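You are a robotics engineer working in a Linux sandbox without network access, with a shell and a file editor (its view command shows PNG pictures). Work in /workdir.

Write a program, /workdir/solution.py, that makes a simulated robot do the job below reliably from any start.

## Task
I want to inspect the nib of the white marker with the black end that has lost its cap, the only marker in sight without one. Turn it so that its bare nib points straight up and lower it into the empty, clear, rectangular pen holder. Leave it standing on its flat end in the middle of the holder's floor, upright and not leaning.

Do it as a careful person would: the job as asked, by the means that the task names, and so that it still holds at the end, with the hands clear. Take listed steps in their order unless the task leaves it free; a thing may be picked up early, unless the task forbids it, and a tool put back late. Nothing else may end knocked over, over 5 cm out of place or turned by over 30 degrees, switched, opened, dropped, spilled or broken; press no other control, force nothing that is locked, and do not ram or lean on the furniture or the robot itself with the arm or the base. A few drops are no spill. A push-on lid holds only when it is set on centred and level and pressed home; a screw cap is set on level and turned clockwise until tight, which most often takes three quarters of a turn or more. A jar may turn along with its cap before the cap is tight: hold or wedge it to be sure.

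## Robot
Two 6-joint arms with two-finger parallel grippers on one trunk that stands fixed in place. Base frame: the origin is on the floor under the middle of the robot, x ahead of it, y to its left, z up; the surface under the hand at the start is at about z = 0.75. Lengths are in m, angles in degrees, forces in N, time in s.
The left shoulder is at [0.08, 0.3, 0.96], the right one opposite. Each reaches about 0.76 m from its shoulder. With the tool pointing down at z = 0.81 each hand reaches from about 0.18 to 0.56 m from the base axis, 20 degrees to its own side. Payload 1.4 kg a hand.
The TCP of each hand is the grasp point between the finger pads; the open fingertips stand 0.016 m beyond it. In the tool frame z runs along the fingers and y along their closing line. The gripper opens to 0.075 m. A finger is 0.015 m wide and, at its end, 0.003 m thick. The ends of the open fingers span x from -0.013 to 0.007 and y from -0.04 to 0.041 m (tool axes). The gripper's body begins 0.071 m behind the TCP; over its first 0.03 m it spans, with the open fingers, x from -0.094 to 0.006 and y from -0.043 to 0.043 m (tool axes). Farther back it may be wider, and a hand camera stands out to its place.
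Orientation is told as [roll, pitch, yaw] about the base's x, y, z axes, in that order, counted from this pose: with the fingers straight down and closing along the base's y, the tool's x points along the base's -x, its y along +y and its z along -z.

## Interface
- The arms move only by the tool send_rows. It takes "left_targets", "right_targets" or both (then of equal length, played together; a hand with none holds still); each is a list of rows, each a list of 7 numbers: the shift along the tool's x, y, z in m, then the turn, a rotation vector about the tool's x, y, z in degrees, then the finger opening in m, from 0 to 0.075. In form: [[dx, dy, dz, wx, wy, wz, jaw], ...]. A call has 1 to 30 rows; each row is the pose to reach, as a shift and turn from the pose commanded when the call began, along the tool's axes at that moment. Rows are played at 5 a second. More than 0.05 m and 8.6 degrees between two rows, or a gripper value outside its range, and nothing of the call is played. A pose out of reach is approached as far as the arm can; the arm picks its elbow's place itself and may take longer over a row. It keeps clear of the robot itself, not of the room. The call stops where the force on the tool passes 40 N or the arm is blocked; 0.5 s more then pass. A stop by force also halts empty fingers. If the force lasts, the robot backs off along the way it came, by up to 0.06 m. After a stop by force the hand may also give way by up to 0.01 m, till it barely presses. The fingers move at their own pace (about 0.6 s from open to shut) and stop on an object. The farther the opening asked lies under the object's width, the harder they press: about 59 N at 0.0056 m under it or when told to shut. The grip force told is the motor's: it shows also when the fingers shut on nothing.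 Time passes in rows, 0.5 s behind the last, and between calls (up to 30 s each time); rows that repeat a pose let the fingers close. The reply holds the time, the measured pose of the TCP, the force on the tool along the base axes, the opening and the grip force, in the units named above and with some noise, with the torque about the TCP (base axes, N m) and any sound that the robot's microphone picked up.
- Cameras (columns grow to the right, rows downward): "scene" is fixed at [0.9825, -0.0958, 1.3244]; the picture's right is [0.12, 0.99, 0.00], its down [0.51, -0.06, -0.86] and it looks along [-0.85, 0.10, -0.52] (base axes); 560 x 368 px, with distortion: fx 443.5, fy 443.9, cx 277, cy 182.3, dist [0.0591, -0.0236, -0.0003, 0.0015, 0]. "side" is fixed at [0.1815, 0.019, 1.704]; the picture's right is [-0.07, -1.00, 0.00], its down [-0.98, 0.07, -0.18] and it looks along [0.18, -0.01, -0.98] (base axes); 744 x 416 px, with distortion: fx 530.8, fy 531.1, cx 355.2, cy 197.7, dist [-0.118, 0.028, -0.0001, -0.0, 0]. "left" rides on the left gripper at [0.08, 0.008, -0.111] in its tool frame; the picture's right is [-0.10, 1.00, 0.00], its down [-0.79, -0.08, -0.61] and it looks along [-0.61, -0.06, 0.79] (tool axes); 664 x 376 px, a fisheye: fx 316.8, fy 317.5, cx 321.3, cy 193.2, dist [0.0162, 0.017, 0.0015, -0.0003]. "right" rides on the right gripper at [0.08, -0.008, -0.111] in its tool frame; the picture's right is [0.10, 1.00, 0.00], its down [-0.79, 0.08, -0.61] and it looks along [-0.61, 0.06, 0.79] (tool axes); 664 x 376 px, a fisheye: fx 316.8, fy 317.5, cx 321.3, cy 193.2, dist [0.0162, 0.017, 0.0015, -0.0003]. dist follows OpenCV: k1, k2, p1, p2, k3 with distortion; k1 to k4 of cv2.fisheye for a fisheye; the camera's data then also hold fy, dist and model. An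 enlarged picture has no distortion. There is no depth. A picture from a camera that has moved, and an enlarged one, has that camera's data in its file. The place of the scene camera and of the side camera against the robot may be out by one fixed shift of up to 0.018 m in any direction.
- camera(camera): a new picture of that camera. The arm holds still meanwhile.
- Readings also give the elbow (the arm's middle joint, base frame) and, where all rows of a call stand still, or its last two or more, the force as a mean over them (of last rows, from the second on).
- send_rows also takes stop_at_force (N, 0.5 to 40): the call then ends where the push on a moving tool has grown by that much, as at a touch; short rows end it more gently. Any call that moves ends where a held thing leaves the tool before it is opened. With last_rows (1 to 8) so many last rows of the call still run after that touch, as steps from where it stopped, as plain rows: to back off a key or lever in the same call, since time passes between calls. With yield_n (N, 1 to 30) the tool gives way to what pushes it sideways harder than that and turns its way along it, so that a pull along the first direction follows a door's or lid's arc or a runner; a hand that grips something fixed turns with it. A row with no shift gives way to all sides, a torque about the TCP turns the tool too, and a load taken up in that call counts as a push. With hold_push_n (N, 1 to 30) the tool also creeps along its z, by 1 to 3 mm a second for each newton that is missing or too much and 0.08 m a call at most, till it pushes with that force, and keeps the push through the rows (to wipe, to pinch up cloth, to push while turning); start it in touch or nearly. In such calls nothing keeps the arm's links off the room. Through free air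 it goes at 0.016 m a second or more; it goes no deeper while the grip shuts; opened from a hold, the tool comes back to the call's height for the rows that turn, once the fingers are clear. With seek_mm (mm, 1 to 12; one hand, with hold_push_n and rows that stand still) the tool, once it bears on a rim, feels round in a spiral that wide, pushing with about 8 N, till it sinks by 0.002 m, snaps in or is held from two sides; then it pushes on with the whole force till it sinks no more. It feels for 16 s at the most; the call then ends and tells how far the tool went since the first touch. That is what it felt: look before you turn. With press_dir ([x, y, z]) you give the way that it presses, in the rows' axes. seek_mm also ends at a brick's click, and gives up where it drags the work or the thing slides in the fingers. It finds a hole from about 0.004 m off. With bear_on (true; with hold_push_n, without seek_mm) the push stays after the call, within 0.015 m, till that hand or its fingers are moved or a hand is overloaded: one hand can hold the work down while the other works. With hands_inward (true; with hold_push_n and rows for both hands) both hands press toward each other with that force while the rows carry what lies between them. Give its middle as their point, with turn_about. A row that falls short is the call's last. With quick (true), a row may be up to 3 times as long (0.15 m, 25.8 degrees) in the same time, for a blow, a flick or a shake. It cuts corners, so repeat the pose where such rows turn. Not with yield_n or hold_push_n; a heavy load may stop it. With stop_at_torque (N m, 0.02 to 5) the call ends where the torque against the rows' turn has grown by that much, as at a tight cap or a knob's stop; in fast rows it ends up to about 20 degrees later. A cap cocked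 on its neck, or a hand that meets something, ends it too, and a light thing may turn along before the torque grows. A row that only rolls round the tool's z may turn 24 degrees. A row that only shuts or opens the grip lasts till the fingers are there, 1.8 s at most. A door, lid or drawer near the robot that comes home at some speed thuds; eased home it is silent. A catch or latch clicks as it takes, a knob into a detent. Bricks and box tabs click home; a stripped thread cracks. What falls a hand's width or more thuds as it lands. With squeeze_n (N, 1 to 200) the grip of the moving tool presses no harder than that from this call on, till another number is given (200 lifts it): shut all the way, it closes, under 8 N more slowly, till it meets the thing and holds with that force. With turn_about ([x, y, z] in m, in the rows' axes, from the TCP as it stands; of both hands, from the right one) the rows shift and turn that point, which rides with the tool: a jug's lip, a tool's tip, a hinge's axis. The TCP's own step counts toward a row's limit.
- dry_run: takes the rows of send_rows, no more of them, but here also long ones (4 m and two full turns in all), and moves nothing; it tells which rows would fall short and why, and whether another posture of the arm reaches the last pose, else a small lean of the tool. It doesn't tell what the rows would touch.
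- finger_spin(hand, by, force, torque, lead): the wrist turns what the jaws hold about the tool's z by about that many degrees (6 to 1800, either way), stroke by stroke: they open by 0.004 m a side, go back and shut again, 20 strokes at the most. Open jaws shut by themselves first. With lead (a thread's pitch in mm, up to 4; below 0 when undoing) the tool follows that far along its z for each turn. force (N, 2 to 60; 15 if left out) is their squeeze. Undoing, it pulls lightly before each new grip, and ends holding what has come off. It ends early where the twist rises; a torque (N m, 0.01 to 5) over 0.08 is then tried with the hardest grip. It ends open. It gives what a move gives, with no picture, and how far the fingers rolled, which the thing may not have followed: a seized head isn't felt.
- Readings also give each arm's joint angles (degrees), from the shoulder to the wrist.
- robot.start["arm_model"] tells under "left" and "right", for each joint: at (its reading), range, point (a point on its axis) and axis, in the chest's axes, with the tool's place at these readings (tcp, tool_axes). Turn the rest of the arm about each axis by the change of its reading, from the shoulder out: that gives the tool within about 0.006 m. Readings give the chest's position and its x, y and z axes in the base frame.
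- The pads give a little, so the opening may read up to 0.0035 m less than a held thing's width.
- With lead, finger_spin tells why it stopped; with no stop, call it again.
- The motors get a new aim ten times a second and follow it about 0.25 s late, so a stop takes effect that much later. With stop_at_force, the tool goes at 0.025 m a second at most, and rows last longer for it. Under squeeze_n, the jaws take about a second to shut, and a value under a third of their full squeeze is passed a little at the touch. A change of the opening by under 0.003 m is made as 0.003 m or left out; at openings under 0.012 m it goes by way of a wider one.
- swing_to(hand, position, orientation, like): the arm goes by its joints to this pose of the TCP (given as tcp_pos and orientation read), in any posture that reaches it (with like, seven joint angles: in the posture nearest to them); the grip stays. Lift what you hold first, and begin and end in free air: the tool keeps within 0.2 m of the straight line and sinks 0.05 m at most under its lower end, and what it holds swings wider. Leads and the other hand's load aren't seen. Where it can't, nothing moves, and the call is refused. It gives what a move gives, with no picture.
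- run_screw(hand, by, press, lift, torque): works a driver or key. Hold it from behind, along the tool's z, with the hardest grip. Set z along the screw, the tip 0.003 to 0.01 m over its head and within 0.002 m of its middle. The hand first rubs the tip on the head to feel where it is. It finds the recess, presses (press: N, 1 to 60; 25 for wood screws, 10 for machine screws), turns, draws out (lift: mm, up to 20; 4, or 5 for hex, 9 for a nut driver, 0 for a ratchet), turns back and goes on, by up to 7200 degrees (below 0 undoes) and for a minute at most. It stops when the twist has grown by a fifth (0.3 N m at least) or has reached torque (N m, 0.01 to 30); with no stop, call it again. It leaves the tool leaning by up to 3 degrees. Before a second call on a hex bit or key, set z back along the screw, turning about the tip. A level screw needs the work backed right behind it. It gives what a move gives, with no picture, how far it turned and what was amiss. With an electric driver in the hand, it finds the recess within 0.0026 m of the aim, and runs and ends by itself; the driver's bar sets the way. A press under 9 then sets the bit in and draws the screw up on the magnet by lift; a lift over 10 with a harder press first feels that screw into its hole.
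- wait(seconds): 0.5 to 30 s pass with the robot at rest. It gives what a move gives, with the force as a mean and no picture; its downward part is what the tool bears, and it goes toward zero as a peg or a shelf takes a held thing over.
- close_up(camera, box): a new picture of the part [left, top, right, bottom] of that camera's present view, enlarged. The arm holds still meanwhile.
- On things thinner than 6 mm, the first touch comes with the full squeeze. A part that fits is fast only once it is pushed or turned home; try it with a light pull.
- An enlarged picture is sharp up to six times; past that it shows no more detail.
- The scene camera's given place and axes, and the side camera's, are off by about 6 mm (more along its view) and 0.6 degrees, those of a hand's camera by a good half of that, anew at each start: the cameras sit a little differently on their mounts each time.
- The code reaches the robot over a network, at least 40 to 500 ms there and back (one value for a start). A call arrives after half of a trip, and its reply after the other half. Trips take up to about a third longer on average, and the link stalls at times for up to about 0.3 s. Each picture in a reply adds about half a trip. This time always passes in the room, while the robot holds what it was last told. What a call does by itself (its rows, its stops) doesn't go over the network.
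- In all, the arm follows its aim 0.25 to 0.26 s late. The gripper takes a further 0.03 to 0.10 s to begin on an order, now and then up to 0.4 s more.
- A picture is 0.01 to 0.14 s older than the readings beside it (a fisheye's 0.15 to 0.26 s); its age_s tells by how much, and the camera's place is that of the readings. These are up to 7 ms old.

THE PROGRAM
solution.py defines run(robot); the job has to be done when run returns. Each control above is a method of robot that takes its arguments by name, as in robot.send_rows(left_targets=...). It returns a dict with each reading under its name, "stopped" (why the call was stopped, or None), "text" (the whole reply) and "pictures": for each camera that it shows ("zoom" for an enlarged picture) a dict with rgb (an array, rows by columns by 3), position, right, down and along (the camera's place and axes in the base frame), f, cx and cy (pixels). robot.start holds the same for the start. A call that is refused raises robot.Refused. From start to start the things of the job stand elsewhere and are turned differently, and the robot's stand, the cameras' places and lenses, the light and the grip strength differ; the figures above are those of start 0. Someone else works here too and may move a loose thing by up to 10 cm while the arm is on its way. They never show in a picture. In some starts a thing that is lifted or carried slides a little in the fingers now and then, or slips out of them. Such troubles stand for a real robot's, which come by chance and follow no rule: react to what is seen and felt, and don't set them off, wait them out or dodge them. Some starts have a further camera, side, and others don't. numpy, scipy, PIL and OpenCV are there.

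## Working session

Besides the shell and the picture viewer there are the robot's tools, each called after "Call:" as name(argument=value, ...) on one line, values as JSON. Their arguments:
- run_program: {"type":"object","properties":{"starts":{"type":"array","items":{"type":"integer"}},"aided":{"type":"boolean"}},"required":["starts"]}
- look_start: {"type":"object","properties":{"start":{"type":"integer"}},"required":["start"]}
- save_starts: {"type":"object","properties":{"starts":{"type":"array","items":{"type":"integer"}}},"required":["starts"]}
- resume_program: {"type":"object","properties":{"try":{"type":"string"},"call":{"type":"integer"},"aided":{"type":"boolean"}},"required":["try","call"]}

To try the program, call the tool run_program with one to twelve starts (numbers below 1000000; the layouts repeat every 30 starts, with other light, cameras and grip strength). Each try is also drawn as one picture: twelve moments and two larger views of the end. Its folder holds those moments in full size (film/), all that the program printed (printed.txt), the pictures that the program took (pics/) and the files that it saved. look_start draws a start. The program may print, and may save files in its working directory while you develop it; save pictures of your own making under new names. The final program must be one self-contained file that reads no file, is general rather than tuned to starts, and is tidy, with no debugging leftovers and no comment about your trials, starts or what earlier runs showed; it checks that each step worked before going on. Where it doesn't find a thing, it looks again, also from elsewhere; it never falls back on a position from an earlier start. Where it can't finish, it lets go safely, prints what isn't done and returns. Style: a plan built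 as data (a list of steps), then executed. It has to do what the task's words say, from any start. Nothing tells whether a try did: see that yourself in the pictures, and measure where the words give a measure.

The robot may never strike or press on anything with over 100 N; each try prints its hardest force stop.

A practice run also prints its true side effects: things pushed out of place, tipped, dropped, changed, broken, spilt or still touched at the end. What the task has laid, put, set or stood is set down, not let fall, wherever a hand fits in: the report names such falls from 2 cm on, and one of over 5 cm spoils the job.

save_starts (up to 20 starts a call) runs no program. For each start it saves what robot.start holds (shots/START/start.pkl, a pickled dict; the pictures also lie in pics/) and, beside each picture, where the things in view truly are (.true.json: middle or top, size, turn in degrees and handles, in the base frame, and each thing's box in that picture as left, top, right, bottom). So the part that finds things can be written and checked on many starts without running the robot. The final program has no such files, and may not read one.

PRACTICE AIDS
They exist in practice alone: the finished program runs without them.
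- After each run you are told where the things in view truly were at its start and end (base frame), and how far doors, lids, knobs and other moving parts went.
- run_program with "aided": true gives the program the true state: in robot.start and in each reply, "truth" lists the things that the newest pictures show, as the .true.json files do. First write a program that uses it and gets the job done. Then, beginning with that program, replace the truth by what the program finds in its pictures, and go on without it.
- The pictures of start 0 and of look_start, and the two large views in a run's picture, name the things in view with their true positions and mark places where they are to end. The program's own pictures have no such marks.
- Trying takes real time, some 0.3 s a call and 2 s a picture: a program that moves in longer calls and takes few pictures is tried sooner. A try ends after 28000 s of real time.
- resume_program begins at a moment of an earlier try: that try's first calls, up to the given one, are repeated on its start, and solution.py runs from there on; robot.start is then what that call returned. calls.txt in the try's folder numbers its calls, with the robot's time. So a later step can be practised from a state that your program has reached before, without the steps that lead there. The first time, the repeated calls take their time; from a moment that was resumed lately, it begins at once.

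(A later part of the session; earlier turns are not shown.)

```bash
cd /workdir && ls && wc -l src/* && cat build.py && cat src/p1_base.py src/p2_vision.py
```

```text
build.py
cal.py
ex1.py
ex2.py
ex3.py
fm.py
fr.py
g1.txt
g2.txt
gt.py
hm.npy
hm.py
lib0.py
mont.py
mp.py
pics
rect.py
runs
shots
solution.py
src
start0
summ.py
t0.py
t1.py
t2.py
t3.py
t4.py
t5.py
view
ws.py
   94 src/dev_tail.py
  118 src/p1_base.py
  312 src/p2_vision.py
   86 src/p3_arm.py
  148 src/p4_robot.py
  134 src/p5_plan.py
  217 src/p6_steps.py
 1109 total
import sys,glob
parts=sorted(glob.glob('src/p[0-9]_*.py'))
s=''.join(open(p).read() for p in parts)
if len(sys.argv)>1: s+=open('src/dev_tail.py').read().replace('@VERBOSE@',str(sys.argv[1]=='v'))
open('solution.py','w').write(s); compile(s,'solution.py','exec'); print(len(s.splitlines()),'lines')
"""Stand the uncapped marker, nib up, in the middle of the clear pen holder.

The barrel barely rises above the holder's rim, so it can only be lowered by
its nib end. One hand picks the marker up and turns it upright, the other takes
it from above, and the first then watches from the side. The arms' readings are
off by degrees, so every fine move is steered by fitting outline models to the
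pictures: the marker against the fingers, or the marker against the holder.

Poses are 4x4 matrices; lengths are in metres and angles in degrees. The
marker's frame sits in its flat end with z toward the nib; the holder's frame
sits on the desk under its middle with x along its long side.
"""
from collections import namedtuple
from itertools import product

import cv2
import numpy as np
from scipy.ndimage import gaussian_filter1d
from scipy.spatial.transform import Rotation

X, Y, Z = np.eye(3)
DESK = 0.75

MARKER_LENGTH = 0.1259
MARKER_RADIUS = 0.0083
MARKER_MIDDLE = 0.06 * Z
HOLDER_HEIGHT = 0.102
HOLDER_MIDDLE = HOLDER_HEIGHT / 2 * Z
HOLDER_FLOOR = 0.003
HOLDER_INSIDE = np.array([0.038, 0.0235])
FULLY_OPEN = 0.075


# ---------------------------------------------------------------- geometry

def unit(v):
    v = np.asarray(v, float)
    return v / np.maximum(np.linalg.norm(v, axis=-1, keepdims=True), 1e-12)


def frame(axes=np.eye(3), origin=(0, 0, 0)):
    axes, origin = np.asarray(axes, float), np.asarray(origin, float)
    pose = np.zeros(np.broadcast_shapes(axes.shape[:-2], origin.shape[:-1]) + (4, 4))
    pose[..., :3, :3], pose[..., :3, 3], pose[..., 3, 3] = axes, origin, 1
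    return pose


def shift(by):
    return frame(origin=by)


def turn(axis, degrees):
    angle, cross = np.radians(degrees)[..., None, None], np.cross(np.eye(3), axis)
    return frame(np.eye(3) + np.sin(angle) * cross + (1 - np.cos(angle)) * cross @ cross)


def turn_about(point, rotvec):
    return shift(point) @ frame(Rotation.from_rotvec(rotvec).as_matrix()) @ shift(-np.asarray(point))


def vector(x, y, z):
    return np.stack(np.broadcast_arrays(x, y, z), -1)


def inverse(pose):
    return np.linalg.inv(pose)


def place(pose, points):
    return np.asarray(points) @ pose[:3, :3].T + pose[:3, 3]


def rotvec(pose):
    return Rotation.from_matrix(pose[..., :3, :3]).as_rotvec()


def orthonormal(rows):
    u, _, vt = np.linalg.svd(np.array(rows, float).T)
    return u @ vt


def angle_between(a, b):
    return np.degrees(np.arccos(np.clip(np.sum(unit(a) * unit(b), -1), -1, 1)))


def swing(a, b):
    """The shortest rotation vector that takes direction a to direction b."""
    return unit(np.cross(a, b)) * np.radians(angle_between(a, b))


def heading(v):
    return np.degrees(np.arctan2(v[..., 1], v[..., 0]))


def blend(a, b, share):
    axes = Rotation.from_rotvec(share * rotvec(b @ inverse(a))).as_matrix() @ a[:3, :3]
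    return frame(axes, a[:3, 3] + share * (b[:3, 3] - a[:3, 3]))


def apart(a, b):
    """Distance and angle between two poses."""
    return np.linalg.norm(a[:3, 3] - b[:3, 3]), np.degrees(np.linalg.norm(rotvec(b @ inverse(a))))


def along_axis(reference, foot, axis):
    """The marker pose with this foot and axis whose spin, which does not show, is nearest to reference."""
    return shift(foot) @ turn_about(np.zeros(3), swing(reference[:3, 2], axis)) @ frame(reference[:3, :3])


def lying(middle, yaw):
    """The marker lying on the desk, its x pointing up."""
    return shift([*middle[:2], DESK + MARKER_RADIUS]) @ turn(Z, yaw + 180) @ turn(Y, -90) @ shift(-MARKER_MIDDLE)


def levelled(holder):
    return shift([*place(holder, HOLDER_MIDDLE)[:2], DESK]) @ turn(Z, heading(holder[:3, 0]))


# ------------------------------------------------------------------ vision

WIRE, WHITE, BLACK = range(3)
WEIGHT = np.array([1.0, 1.0, 2.5])
Outline = namedtuple("Outline", "points along outward kind")
Fit = namedtuple("Fit", "pose middle covariance support seen outline")


class View:
    """A picture as two maps, 'pale' (against yellow wood) and 'light', with its lens."""

    def __init__(self, picture, mount=np.zeros(3)):
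        self.axes = orthonormal([picture[k] for k in ("right", "down", "along")])
        self.eye = np.array(picture["position"], float) + self.axes @ mount
        self.focal = np.array([picture["f"], picture.get("fy", picture["f"])], float)
        self.centre = np.array([picture["cx"], picture["cy"]], float)
        self.fisheye = picture.get("model") == "fisheye"
        self.lens = np.r_[picture.get("dist", []), np.zeros(5)][:5]
        rgb = np.asarray(picture["rgb"], np.float32)
        rgb = rgb / max(float(np.median(rgb.max(2))), 60.0)
        self.maps = np.dstack([rgb[..., 2] - 0.6 * rgb[..., 0], (rgb[..., 0] + rgb[..., 1]) / 2])
        self.size = np.array(rgb.shape[1::-1])

    def project(self, points):
        x, y, z = np.moveaxis((points - self.eye) @ self.axes, -1, 0)
        k = self.lens
        if self.fisheye:
            r = np.hypot(x, y) + 1e-12
            a = np.minimum(np.arctan2(r, z), 1.5)
            gain = a * np.polyval([k[3], k[2], k[1], k[0], 1], a * a) / r
            u, v = x * gain, y * gain
        else:
            x, y = x / np.maximum(z, 1e-3), y / np.maximum(z, 1e-3)
            r2 = np.minimum(x * x + y * y, 1.2)
            gain = np.polyval([k[4], k[1], k[0], 1], r2)
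            u = x * gain + 2 * k[2] * x * y + k[3] * (r2 + 2 * x * x)
            v = y * gain + 2 * k[3] * x * y + k[2] * (r2 + 2 * y * y)
        return np.stack([u, v], -1) * self.focal + self.centre

    def shows(self, points, border=2):
        pixels = self.project(points)
        return np.all((pixels >= border) & (pixels <= self.size - 1 - border), -1)

    def sample(self, points):
        pixels = np.clip(self.project(points), -1, self.size).astype(np.float32)
        return cv2.remap(self.maps, pixels[..., 0], pixels[..., 1], cv2.INTER_LINEAR,
                         borderMode=cv2.BORDER_REPLICATE)


def outline_of(samples):
    points, along, outward, kind = (np.array(column) for column in zip(*samples))
    return Outline(points, unit(along), outward, kind)


def stroke(a, b, count, kind, outward=Z):
    a, b = np.array(a), np.array(b)
    return [(a + (b - a) * (i + 0.5) / count, b - a, outward, kind) for i in range(count)]


def holder_outline(eye=None):
    """The holder's pale edges: three loops, rounded at three corners, and four posts."""
    a, b, r = 0.0407, 0.0263, 0.009
    samples = []
    for z in (0.0021, 0.0904, 0.1006):
        samples += stroke((0.003 - a, -b, z), (a - r, -b, z), 12, WIRE)
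        samples += stroke((a, r - b, z), (a, b - r, z), 7, WIRE)
        samples += stroke((a - r, b, z), (r - a, b, z), 12, WIRE)
        samples += stroke((-a, b - r, z), (-a, 0.003 - b, z), 7, WIRE)
        for (sx, sy), t in product(((1, -1), (1, 1), (-1, 1)), np.radians([28, 62])):
            point = [sx * (a - r + r * np.cos(t)), sy * (b - r + r * np.sin(t)), z]
            samples.append((point, [-sx * np.sin(t), sy * np.cos(t), 0], Z, WIRE))
    for x, y in product((-0.038, 0.038), (-0.0236, 0.0236)):
        samples += stroke((x, y, 0.007), (x, y, 0.088), 14, WIRE)
    return outline_of(samples)


def marker_outline(eye, span=(-1, 1)):
    """The marker's silhouette and colour steps as seen from eye, between two heights."""
    toward = unit([eye[0], eye[1], 0])
    across = np.cross(Z, toward)
    samples = []
    for low, high, r_low, r_high, count, kind in (
            (0.004, 0.008, 0.0077, 0.0079, 2, BLACK), (0.011, 0.101, MARKER_RADIUS, MARKER_RADIUS, 24, WHITE),
            (0.105, 0.1115, 0.0057, 0.0055, 3, WHITE), (0.1125, 0.12, 0.005, 0.0027, 3, WHITE),
            (0.1213, 0.1243, 0.002, 0.0016, 1, BLACK)):
        slope = (r_high - r_low) / (high - low)
        cosine = np.clip((r_low + slope * (eye[2] - low)) / np.hypot(*eye[:2]), -0.9, 0.9)
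        for side in (-1, 1):
            radial = cosine * toward + side * np.sqrt(1 - cosine ** 2) * across
            samples += stroke(low * Z + r_low * radial, high * Z + r_high * radial, count, kind, radial)
    round_foot = np.linspace(-50, 50, 5)
    for z, radius, angles, outward, kind in (
            (0.0003, 0.0064, round_foot + 180 * (eye[2] < 0), -Z, BLACK),
            (0.0083, 0.0082, round_foot, Z, BLACK),
            (0.1033, 0.0081, (-122, 122) if eye[2] > 0.1033 else (-58, 58), Z, WHITE),
            (0.1203, 0.0023, (-20, 20), -Z, BLACK), (MARKER_LENGTH, 0.0, (0, 0), Z, BLACK)):
        for t in np.radians(angles):
            radial = np.cos(t) * toward + np.sin(t) * across
            samples.append((z * Z + radius * radial, np.cross(Z, radial), outward, kind))
    return outline_of([s for s in samples if span[0] <= s[0][2] <= span[1]])


def finger_outline(eye=None):
    """The edges of the fully open fingers as their own camera sees them, in the tool frame."""
    corners = np.array([(-8, 37.7, 15), (-40, 39.3, -20), (6, 40.85, 14), (7.5, 42.45, -6), (10, 49.9, -35),
                        (6, 39, 15.7)]) / 1000
    samples = []
    for side in (-1, 1):
        inner_tip, inner_root, outer_tip, knee, outer_root, tip = corners * [1, side, 1]
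        samples += stroke(inner_tip, inner_root, 10, BLACK, -side * Y)
        samples += stroke(outer_tip, knee, 5, BLACK, side * Y) + stroke(knee, outer_root, 7, BLACK, side * Y)
        samples += stroke(tip - 0.0005 * Y, tip + 0.0005 * Y, 3, BLACK, Z)
    return outline_of(samples)


def edge_strength(view, pose, outline, reach, fine):
    """How well each offset across each outline point looks like its kind of edge, from 0 to 1."""
    points = place(pose, outline.points)
    along = outline.along @ pose[:3, :3].T
    normal = unit(np.cross(along, points - view.eye))
    normal *= np.where(np.sum(normal * (outline.outward @ pose[:3, :3].T), 1) < 0, -1, 1)[:, None]
    grain = max(np.linalg.norm(points.mean(0) - view.eye) / view.focal[0], 0.0004)
    step = grain / (2 if fine else 1)
    offsets = np.arange(-int(reach / step) - 4, int(reach / step) + 5) * step
    lines = points[:, None] + normal[:, None] * offsets[:, None]
    profile = np.mean([view.sample(lines + s * along[:, None]) for s in (-0.0008, 0, 0.0008)], 0)
    profile = gaussian_filter1d(profile, 0.9 * grain / step, axis=1)

    def beside(distance):
        k, index = max(1, round(distance / step)), np.arange(len(offsets))
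        return profile[:, np.maximum(index - k, 0)], profile[:, np.minimum(index + k, index[-1])]

    inner, outer = (p[..., 0] for p in beside(0.0013 + 1.2 * grain))
    wire = (profile[..., 0] - 0.35 * np.minimum(inner, outer) - 0.65 * np.maximum(inner, outer)) / 0.15
    inner, outer = beside(grain)
    paler, lighter = np.moveaxis(inner - outer, -1, 0)
    white = np.maximum(paler / 0.3, 0.8 * np.tanh(np.abs(lighter) / 0.15))
    strength = np.choose(outline.kind[:, None], [wire, white, -lighter / 0.3])
    seen = view.shows(points)
    return np.tanh(np.maximum(strength, 0)) * seen[:, None], offsets, points, normal, seen


def fit_outline(view, model, pose, slack, swivel):
    """Move a model from pose, by about slack and swivel, till its outline lies on the picture's edges."""
    spread = np.r_[[slack] * 3, [np.radians(swivel)] * 3]
    prior = np.diag(spread ** -2.0)
    moved = np.zeros(6)
    rng = np.random.default_rng(0)
    for scale in (1.0, 1.0, 0.3, 0.0, 0.0, 0.0):
        outline = model(place(inverse(pose), view.eye))
        search = scale > 0
        reach = 0.005 + scale * 2.5 * (slack + 0.05 * spread[3])
        strength, offsets, points, normal, seen = edge_strength(view, pose, outline, reach, not search)
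        step, middle = offsets[1] - offsets[0], points.mean(0)
        jacobian = np.c_[normal, np.cross(points - middle, normal)]
        peaked = strength ** 2 if search else strength ** 4
        share = WEIGHT[outline.kind] / max(WEIGHT[outline.kind] @ seen, 1)

        def at(table, twists):
            index = np.clip(np.rint((twists @ jacobian.T - offsets[0]) / step).astype(int), 0, len(offsets) - 1)
            return table[np.arange(len(table)), index]

        def descend(twist, widths):
            for width in np.maximum(widths, step):
                pull = peaked * np.exp(-0.5 * ((offsets - (jacobian @ twist)[:, None]) / width) ** 2)
                mass = pull.sum(1) + 1e-9
                weight = 0.5 / width ** 2 * mass / (mass + 0.1 * width / step)
                information = jacobian.T @ (jacobian * weight[:, None]) + prior
                twist = np.linalg.solve(information, jacobian.T @ (weight * (pull @ offsets) / mass) - prior @ moved)
            return twist, information

        def merit(table, twists):
            return at(table, twists) @ share - 0.002 * np.sum(((twists + moved) / spread) ** 2, 1)

        if search:
            blurred = gaussian_filter1d(strength, 0.0012 / step, axis=1)
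            modes = np.linalg.eigh((jacobian * spread).T @ (jacobian * spread))[1].T * spread * scale
            twists = np.vstack([np.zeros(6), rng.normal(size=(int(6000 * scale), 6)) @ modes])
            for _ in range(4):
                best = twists[np.argsort(-merit(blurred, twists))[:12]]
                leaps = rng.normal(size=(100, 12, 6)) * rng.choice([0, 0, 0.2, 1], (100, 12, 6))
                tries = np.concatenate([best[None], best + leaps @ modes])
                twists = tries[merit(blurred, tries.reshape(-1, 6)).reshape(-1, 12).argmax(0), np.arange(12)]
            best = twists
            best = np.array([descend(t, [0.002, 0.0015, 0.001, 0.001, 0.0007, 0.0007])[0] for t in best])
            twist = best[np.argmax(merit(strength, best))]
        else:
            twist, information = descend(np.zeros(6), [0.0008] + [0.0005] * 5)
        pose = shift(twist[:3]) @ turn_about(middle, twist[3:]) @ pose
        moved += twist
    return Fit(pose, middle, np.linalg.inv(information), at(strength, twist[None])[0], seen, outline)


def support(fit, low=-1, high=1):
    """The share of the outline's visible points, between two heights, that the picture bears out."""
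    height = fit.outline.points[:, 2]
    chosen = fit.seen & (height >= low) & (height <= high)
    weights = WEIGHT[fit.outline.kind] * chosen
    return np.minimum(fit.support / 0.6, 1) @ weights / max(weights.sum(), 1)


def fit_widely(view, model, pose, doubt):
    """The best fit over starts that lie up to doubt away from pose, across the line of sight."""
    middle = place(pose, model(X).points).mean(0)
    steps = np.arange(-int(doubt / 0.016), int(doubt / 0.016) + 1) * 0.016
    best = None
    for right, down in sorted(product(steps, steps), key=np.linalg.norm):
        if np.hypot(right, down) > doubt or (best and support(best) > 0.85):
            break
        nod = swing(middle - view.eye, middle + view.axes @ [right, down, 0] - view.eye)
        fit = fit_outline(view, model, turn_about(view.eye, nod) @ pose, min(doubt / 2, 0.01), 4)
        if best is None or support(fit) * fit.seen.mean() ** 0.3 > support(best) * best.seen.mean() ** 0.3:
            best = fit
    return best


def against(marker, holder):
    """Two fits of one picture as the marker's foot and lean in the holder's frame, with their covariance."""
    relative, axes = inverse(holder.pose) @ marker.pose, holder.pose[:3, :3]
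    covariance = np.diag([0.0005] * 3 + [0.005] * 2) ** 2
    for fit in (marker, holder):
        at_foot = np.c_[np.eye(3), np.cross(np.eye(3), marker.pose[:3, 3] - fit.middle).T]
        at_axis = np.c_[np.zeros((3, 3)), np.cross(np.eye(3), marker.pose[:3, 2]).T]
        jacobian = np.vstack([axes.T @ at_foot, axes.T[:2] @ at_axis])
        covariance = covariance + jacobian @ fit.covariance @ jacobian.T
    return np.r_[relative[:3, 3], relative[:2, 2]], covariance


def fuse(estimates):
    """The weighted mean of (value, covariance) pairs, in which one that disagrees with the rest counts little."""
    values = np.array([value for value, _ in estimates])
    information = np.linalg.inv([covariance for _, covariance in estimates])

    def trust(mean):
        return 1 / (1 + np.einsum("ni,nij,nj->n", values - mean, information, values - mean) / 25) ** 2

    def mean_with(weights):
        weighted = information * weights[:, None, None]
        return np.linalg.solve(weighted.sum(0), np.einsum("nij,nj->i", weighted, values))

    subsets = [np.array(chosen) for chosen in product((0.0, 1.0), repeat=len(values)) if any(chosen)]
    return mean_with(trust(max(map(mean_with, subsets), key=lambda mean: trust(mean).sum())))


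CELL = 0.002
GRID = np.stack(np.meshgrid(np.arange(0.16, 0.80, CELL), np.arange(-0.56, 0.56, CELL), indexing="ij"), -1)


def plane_map(view, height):
    """The picture's paleness on a level plane, and where the picture covers that plane."""
    points = np.dstack([GRID, np.full(GRID.shape[:2], height)])
    return view.sample(points)[..., 0], view.shows(points)


def moved_map(image, by):
    matrix = np.array([[1, 0, -by[1] / CELL], [0, 1, -by[0] / CELL]])
    return cv2.warpAffine(image, matrix, image.shape[::-1], borderMode=cv2.BORDER_REPLICATE)


def streak_map(image, along, length, width):
    """Where the image holds a pale streak of this direction and width, darker on both sides."""
    half = int(length / CELL / 2) + 1
    cells = np.stack(np.mgrid[-half:half + 1, -half:half + 1], -1) * CELL
    across = np.array([-along[1], along[0]])
    kernel = (np.abs(cells @ along) <= length / 2) * np.exp(-0.5 * (cells @ across / (width / 4)) ** 2)
    mean = cv2.filter2D(image, -1, (kernel / kernel.sum()).astype(np.float32))
    return mean - np.maximum(moved_map(mean, across * width * 1.15), moved_map(mean, -across * width * 1.15))


def peaks(scores, angles, count):
    """The best separate places in a stack of score maps, as (x, y, angle)."""
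    best, which = np.max(scores, 0), np.argmax(scores, 0)
    found = []
    for _ in range(count):
        cell = np.unravel_index(np.argmax(best), best.shape)
        if best[cell] <= 0:
            break
        found.append((*GRID[cell], angles[which[cell]]))
        best[np.linalg.norm(GRID - GRID[cell], axis=-1) < 0.03] = 0
    return found


def marker_guesses(view):
    """Poses at which a short pale bar lies on the desk, each both ways round."""
    pale, covered = plane_map(view, DESK + MARKER_RADIUS)
    angles, scores = np.arange(0, 180, 10), []
    for angle in angles:
        along = turn(Z, angle)[:2, 0]
        bar = np.tanh(streak_map(pale, along, 0.04, 0.018) / 0.4)
        body = np.minimum(moved_map(bar, along * 0.027), moved_map(bar, -along * 0.027))
        beyond = np.maximum(moved_map(bar, along * 0.085), moved_map(bar, -along * 0.085))
        scores.append((body - 0.5 * np.maximum(beyond, 0)) * covered)
    return [lying((x, y), angle + flip) for x, y, angle in peaks(np.array(scores), angles, 3) for flip in (0, 180)]


def holder_guesses(view):
    """Poses at which two thin pale rectangles lie one above the other."""
    angles = np.arange(0, 180, 10)
    scores = np.zeros((len(angles),) + GRID.shape[:2], np.float32)
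    for height, weight in ((HOLDER_HEIGHT - 0.002, 1.0), (0.002, 0.6)):
        pale, covered = plane_map(view, DESK + height)
        lines = [cv2.dilate(np.tanh(np.maximum(streak_map(pale, turn(Z, a)[:2, 0], 0.03, 0.005), 0) / 0.12) * covered,
                            np.ones((3, 3), np.uint8)) for a in angles]
        for i, angle in enumerate(angles):
            axes, crosswise = turn(Z, angle)[:2, :2], lines[(i + len(angles) // 2) % len(angles)]
            for side in (-1, 1):
                scores[i] += weight * moved_map(crosswise, axes @ [side * 0.0407, 0])
                for x in (-0.016, 0.016):
                    scores[i] += weight * 0.6 * moved_map(lines[i], axes @ [x, side * 0.0263])
    return [shift([x, y, DESK]) @ turn(Z, angle) for x, y, angle in peaks(scores, angles, 4)]
```

```bash
cd /workdir && cat src/p3_arm.py src/p4_robot.py
```

```text
# -------------------------------------------------------------- kinematics

DOWN = frame(np.diag([-1.0, 1.0, -1.0]))
JOINT_MARGIN = 8.0
FINGER_BALLS = np.array([(-1, 1, 8, 8), (-9, 4, -8, 16), (-2, 9, -35, 18), (-32, 6, -34, 19),
                         (-56, 8, -54, 18), (-82, 10, -60, 19), (-2, 12, -58, 17)]) / 1000
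BODY_BALLS = np.array([(-16, 24, -74, 27), (-16, -24, -74, 27), (-72, 24, -74, 27), (-72, -24, -74, 27),
                       (-50, 0, -105, 42), (-43, 0, -160, 46), (8, 0, -122, 16), (34, 0, -122, 14),
                       (60, 0, -122, 14), (88, 0, -120, 20)]) / 1000


class Arm:
    """One arm's joints, and the balls that stand for its bulk. All methods take stacks of postures."""

    def __init__(self, start, side):
        model = start["arm_model"][side]
        chest = frame(orthonormal(start["chest axes"]), start["chest position"])
        self.moving = [i for i, axis in enumerate(model["axis"]) if np.linalg.norm(axis) > 0.5]
        self.rest = np.array(model["at"])[self.moving]
        self.low, self.high = np.array(model["range"])[self.moving].T
        self.points = place(chest, model["point"])[self.moving]
        self.axes = unit(np.array(model["axis"])[self.moving] @ chest[:3, :3].T)
        self.stretch = np.linalg.norm(np.diff(self.points[1:4], axis=0), axis=1).sum()
        self.tool = chest @ frame(orthonormal(model["tool_axes"]), model["tcp"])

    def chain(self, joints):
        pose, points, axes = np.eye(4), [], []
        for i, (point, axis) in enumerate(zip(self.points, self.axes)):
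            pose = pose @ shift(point) @ turn(axis, joints[..., i] - self.rest[i]) @ shift(-point)
            points.append(pose[..., :3, :3] @ point + pose[..., :3, 3])
            axes.append(pose[..., :3, :3] @ axis)
        return pose @ self.tool, np.stack(points, -2), np.stack(axes, -2)

    def solve(self, goals, seed=None):
        """Postures for tool poses, and the degrees each has to spare (negative: out of reach)."""
        joints = np.broadcast_to(self.rest if seed is None else seed, goals.shape[:-2] + (6,)).copy()
        for _ in range(22):
            tool, points, axes = self.chain(joints)
            miss = np.concatenate([(goals - tool)[..., :3, 3], 0.15 * rotvec(goals @ inverse(tool))], -1)
            jacobian = np.concatenate([np.cross(axes, tool[..., None, :3, 3] - points), 0.15 * axes], -1)
            normal = jacobian @ np.swapaxes(jacobian, -1, -2) + 1e-4 * np.eye(6)
            change = np.degrees(np.linalg.solve(normal, jacobian @ miss[..., None])[..., 0])
            change *= 25 / np.maximum(np.abs(change).max(-1, keepdims=True), 25)
            joints = np.clip(joints + change, self.low, self.high)
        slack = self.stretch - np.linalg.norm(points[..., 3, :] - points[..., 1, :], axis=-1)
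        spare = np.minimum(np.minimum(joints - self.low, self.high - joints).min(-1) - JOINT_MARGIN, slack / 0.003 - 3)
        return joints, np.where(np.linalg.norm(miss, axis=-1) < 5e-4, spare, -90.0)

    def balls(self, joints, opening, held=None):
        """Rows of x, y, z and radius, fingers first; held is the marker's pose in the tool frame."""
        tool, points, _ = self.chain(joints)
        finger = FINGER_BALLS + [0, opening / 2, 0, 0]
        local = np.vstack([np.stack([finger, finger * [1, -1, 1, 1]], 1).reshape(-1, 4), BODY_BALLS])
        if held is not None:
            spine = place(held, np.outer(np.linspace(0.008, 0.12, 7), Z))
            local = np.vstack([local, np.c_[spine, np.full(7, 0.011)]])
        centres = [local[:, :3] @ np.swapaxes(tool[..., :3, :3], -1, -2) + tool[..., None, :3, 3]]
        radii = list(local[:, 3])
        for a, b, share, radius in ((4, 4, 0, 0.04), (3, 3, 0, 0.055), (2, 3, 0.7, 0.045), (2, 3, 0.4, 0.045),
                                    (2, 2, 0, 0.065), (1, 2, 0.6, 0.045)):
            centres.append((1 - share) * points[..., a:a + 1, :] + share * points[..., b:b + 1, :])
            radii.append(radius)
        centres = np.concatenate(centres, -2)
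        return np.concatenate([centres, np.broadcast_to(np.array(radii)[:, None], centres.shape[:-1] + (1,))], -1)


def gap_between(a, b):
    distance = np.linalg.norm(a[..., :, None, :3] - b[..., None, :, :3], axis=-1)
    return (distance - a[..., :, None, 3] - b[..., None, :, 3]).min((-1, -2))


def gap_to_desk(balls):
    return (balls[..., 2] - balls[..., 3]).min(-1) - DESK


def gap_to_holder(balls, holder):
    half = np.r_[HOLDER_INSIDE + 0.004, HOLDER_HEIGHT / 2]
    outside = np.abs(place(inverse(holder), balls[..., :3]) - half[2] * Z) - half
    distance = np.linalg.norm(np.maximum(outside, 0), axis=-1) + np.minimum(outside.max(-1), 0)
    return (distance - balls[..., 3]).min(-1)


def gap_to_trunk(balls):
    return (balls[..., :len(BODY_BALLS) + 2 * len(FINGER_BALLS), 0].min(-1) - 0.17)


# ------------------------------------------------------- cameras and hands

Thing = namedtuple("Thing", "name outline guesses reverse enough")
MARKER = Thing("marker", marker_outline, marker_guesses, turn_about(MARKER_MIDDLE, np.pi * X), 0.55)
HOLDER = Thing("pen holder", holder_outline, holder_guesses, turn(Z, 180), 0.55)
MARKER_BASE = MARKER._replace(outline=lambda eye: marker_outline(eye, (-1, 0.075)))


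class Setback(Exception):
    """A step did not work out."""


def convincing(thing, fit):
    return fit.seen.mean() > 0.4 and support(fit) >= thing.enough


def bare_nib(fit):
    """Whether the picture shows a neck and nib at one end and a black foot at the other."""
    return min(support(fit, low=0.104), support(fit, high=0.01)) >= 0.55


class Camera:
    def __init__(self, robot, name, hand=None):
        self.robot, self.name, self.hand = robot, name, hand
        self.first = View(robot.start["pictures"][name])
        self.mount = np.zeros(3)
        if hand:
            self.first_pose = hand.pose
            fit = fit_outline(self.first, finger_outline, hand.pose, 0.004, 0.4)
            if support(fit) > 0.7:
                self.mount = (place(hand.pose @ inverse(fit.pose), fit.middle) - fit.middle) @ self.first.axes
            self.in_tool = inverse(hand.pose) @ frame(self.first.axes, self.first.eye)

    def picture(self):
        return View(self.robot.camera(camera=self.name)["pictures"][self.name], self.mount)

    def close_up(self, points, margin):
        """An enlarged view of these points and a margin round them, or None where they are out of sight."""
        if self.hand:
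            points = place(self.first_pose @ inverse(self.hand.pose), points)
        shown = points[self.first.shows(points)]
        if len(shown) < 0.3 * len(points):
            return None
        pixels = self.first.project(shown)
        low, high, size = pixels.min(0), pixels.max(0), self.first.size
        border = margin * self.first.focal[0] / np.linalg.norm(shown.mean(0) - self.first.eye)
        side = np.minimum((high - low).max() + 2 * border, size)
        corner = np.clip((low + high - side) / 2, 0, size - side)
        box = [int(v) for v in (*corner, *(corner + side))]
        return View(self.robot.close_up(camera=self.name, box=box)["pictures"]["zoom"], self.mount)

    def track(self, thing, guess, doubt):
        """The thing's pose if it shows within about doubt of guess, else None."""
        view = self.close_up(place(guess, thing.outline(X).points), 0.008 + doubt)
        fit = view and fit_widely(view, thing.outline, guess, doubt)
        return fit.pose if fit and convincing(thing, fit) else None

    def search(self, thing):
        """The thing's pose if it shows anywhere on the desk, else None."""
        view = self.picture()
        fits = [fit_outline(view, thing.outline, guess, 0.008, 5) for guess in thing.guesses(view)]
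        tried = []
        for rough in sorted(fits, key=support, reverse=True):
            if support(rough) < 0.6 * thing.enough or any(np.linalg.norm(rough.middle - t) < 0.025 for t in tried):
                continue
            tried.append(rough.middle)
            view = self.close_up(place(rough.pose, rough.outline.points), 0.025)
            if view:
                fit = max((fit_outline(view, thing.outline, pose, 0.008, 4)
                           for pose in (rough.pose, rough.pose @ thing.reverse)), key=support)
                if convincing(thing, fit) and (thing is HOLDER or bare_nib(fit)):
                    return fit.pose
        return None


class Hand:
    """One arm's motion. pose is where it reads, aim where it was last sent, held the marker in its tool frame."""

    def __init__(self, robot, side):
        self.robot, self.side, self.arm = robot, side, Arm(robot.start, side)
        self.read(robot.start)
        self.aim, self.jaw, self.held = self.pose, FULLY_OPEN, None
        self.camera = Camera(robot, side, self)

    def read(self, reply):
        axes = Rotation.from_euler("xyz", reply[self.side + "_orientation"], degrees=True).as_matrix()
        self.pose = frame(axes, reply[self.side + "_tcp_pos"]) @ DOWN
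        self.joints = np.array(reply[self.side + "_joint angles"])[self.arm.moving]
        self.width = reply[self.side + "_grip_width"]

    def balls(self):
        return self.arm.balls(self.joints, self.width, self.held)

    def gripping(self):
        return abs(self.width - 2 * MARKER_RADIUS) < 0.005

    def play(self, poses, **options):
        for first in range(0, len(poses), 30):
            part = np.array(poses[first:first + 30])
            rows = [[*step[:3, 3], *np.degrees(rotvec(step)), self.jaw] for step in inverse(self.aim) @ part]
            reply = self.robot.send_rows(**{self.side + "_targets": rows}, **options)
            self.read(reply)
            distance, angle = apart(self.pose, part[-1])
            if reply["stopped"] or distance > 0.035 or angle > 10:
                self.aim = self.pose
                raise Setback(f"the {self.side} arm stopped short ({reply['stopped'] or 'out of reach'})")
            self.aim = part[-1]
        if self.held is not None and not self.gripping():
            self.held = None
            raise Setback("the marker slipped out of the fingers")

    def glide(self, goal, stride=0.015):
        """Go straight toward goal, leading it by as much as the soft joints now trail."""
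        lead = inverse(self.pose) @ self.aim
        distance, angle = apart(lead, np.eye(4))
        end = goal @ blend(np.eye(4), lead, 1 / max(1, distance / 0.016, angle / 4))
        distance, angle = apart(self.aim, end)
        count = int(max(distance / stride, angle / (300 * stride))) + 1
        self.play([blend(self.aim, end, (i + 1) / count) for i in range(count)] + [end])

    def settle(self, goal, tolerance, stride=0.015, tries=5):
        for _ in range(tries):
            self.glide(goal, stride)
            distance, angle = apart(self.pose, goal)
            if distance < tolerance and angle < 500 * tolerance:
                break

    def sweep(self, postures):
        """Follow a fine series of postures, in rows as long as is gentle."""
        tools = self.arm.chain(postures)[0]
        rows = [self.aim]
        for tool, following in zip(tools, tools[1:]):
            distance, angle = apart(rows[-1], following)
            if distance > 0.028 or angle > 6.5:
                rows.append(tool)
        self.play(rows[1:] + [tools[-1]] * 2)

    def open_to(self, opening):
        self.jaw, self.held = opening, None
        self.play([self.aim] * 2)

    def shut(self):
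        self.jaw = 0.0
        self.play([self.aim] * 6, squeeze_n=SQUEEZE)
        if not self.gripping():
            raise Setback(f"the {self.side} fingers did not close on the barrel")
```

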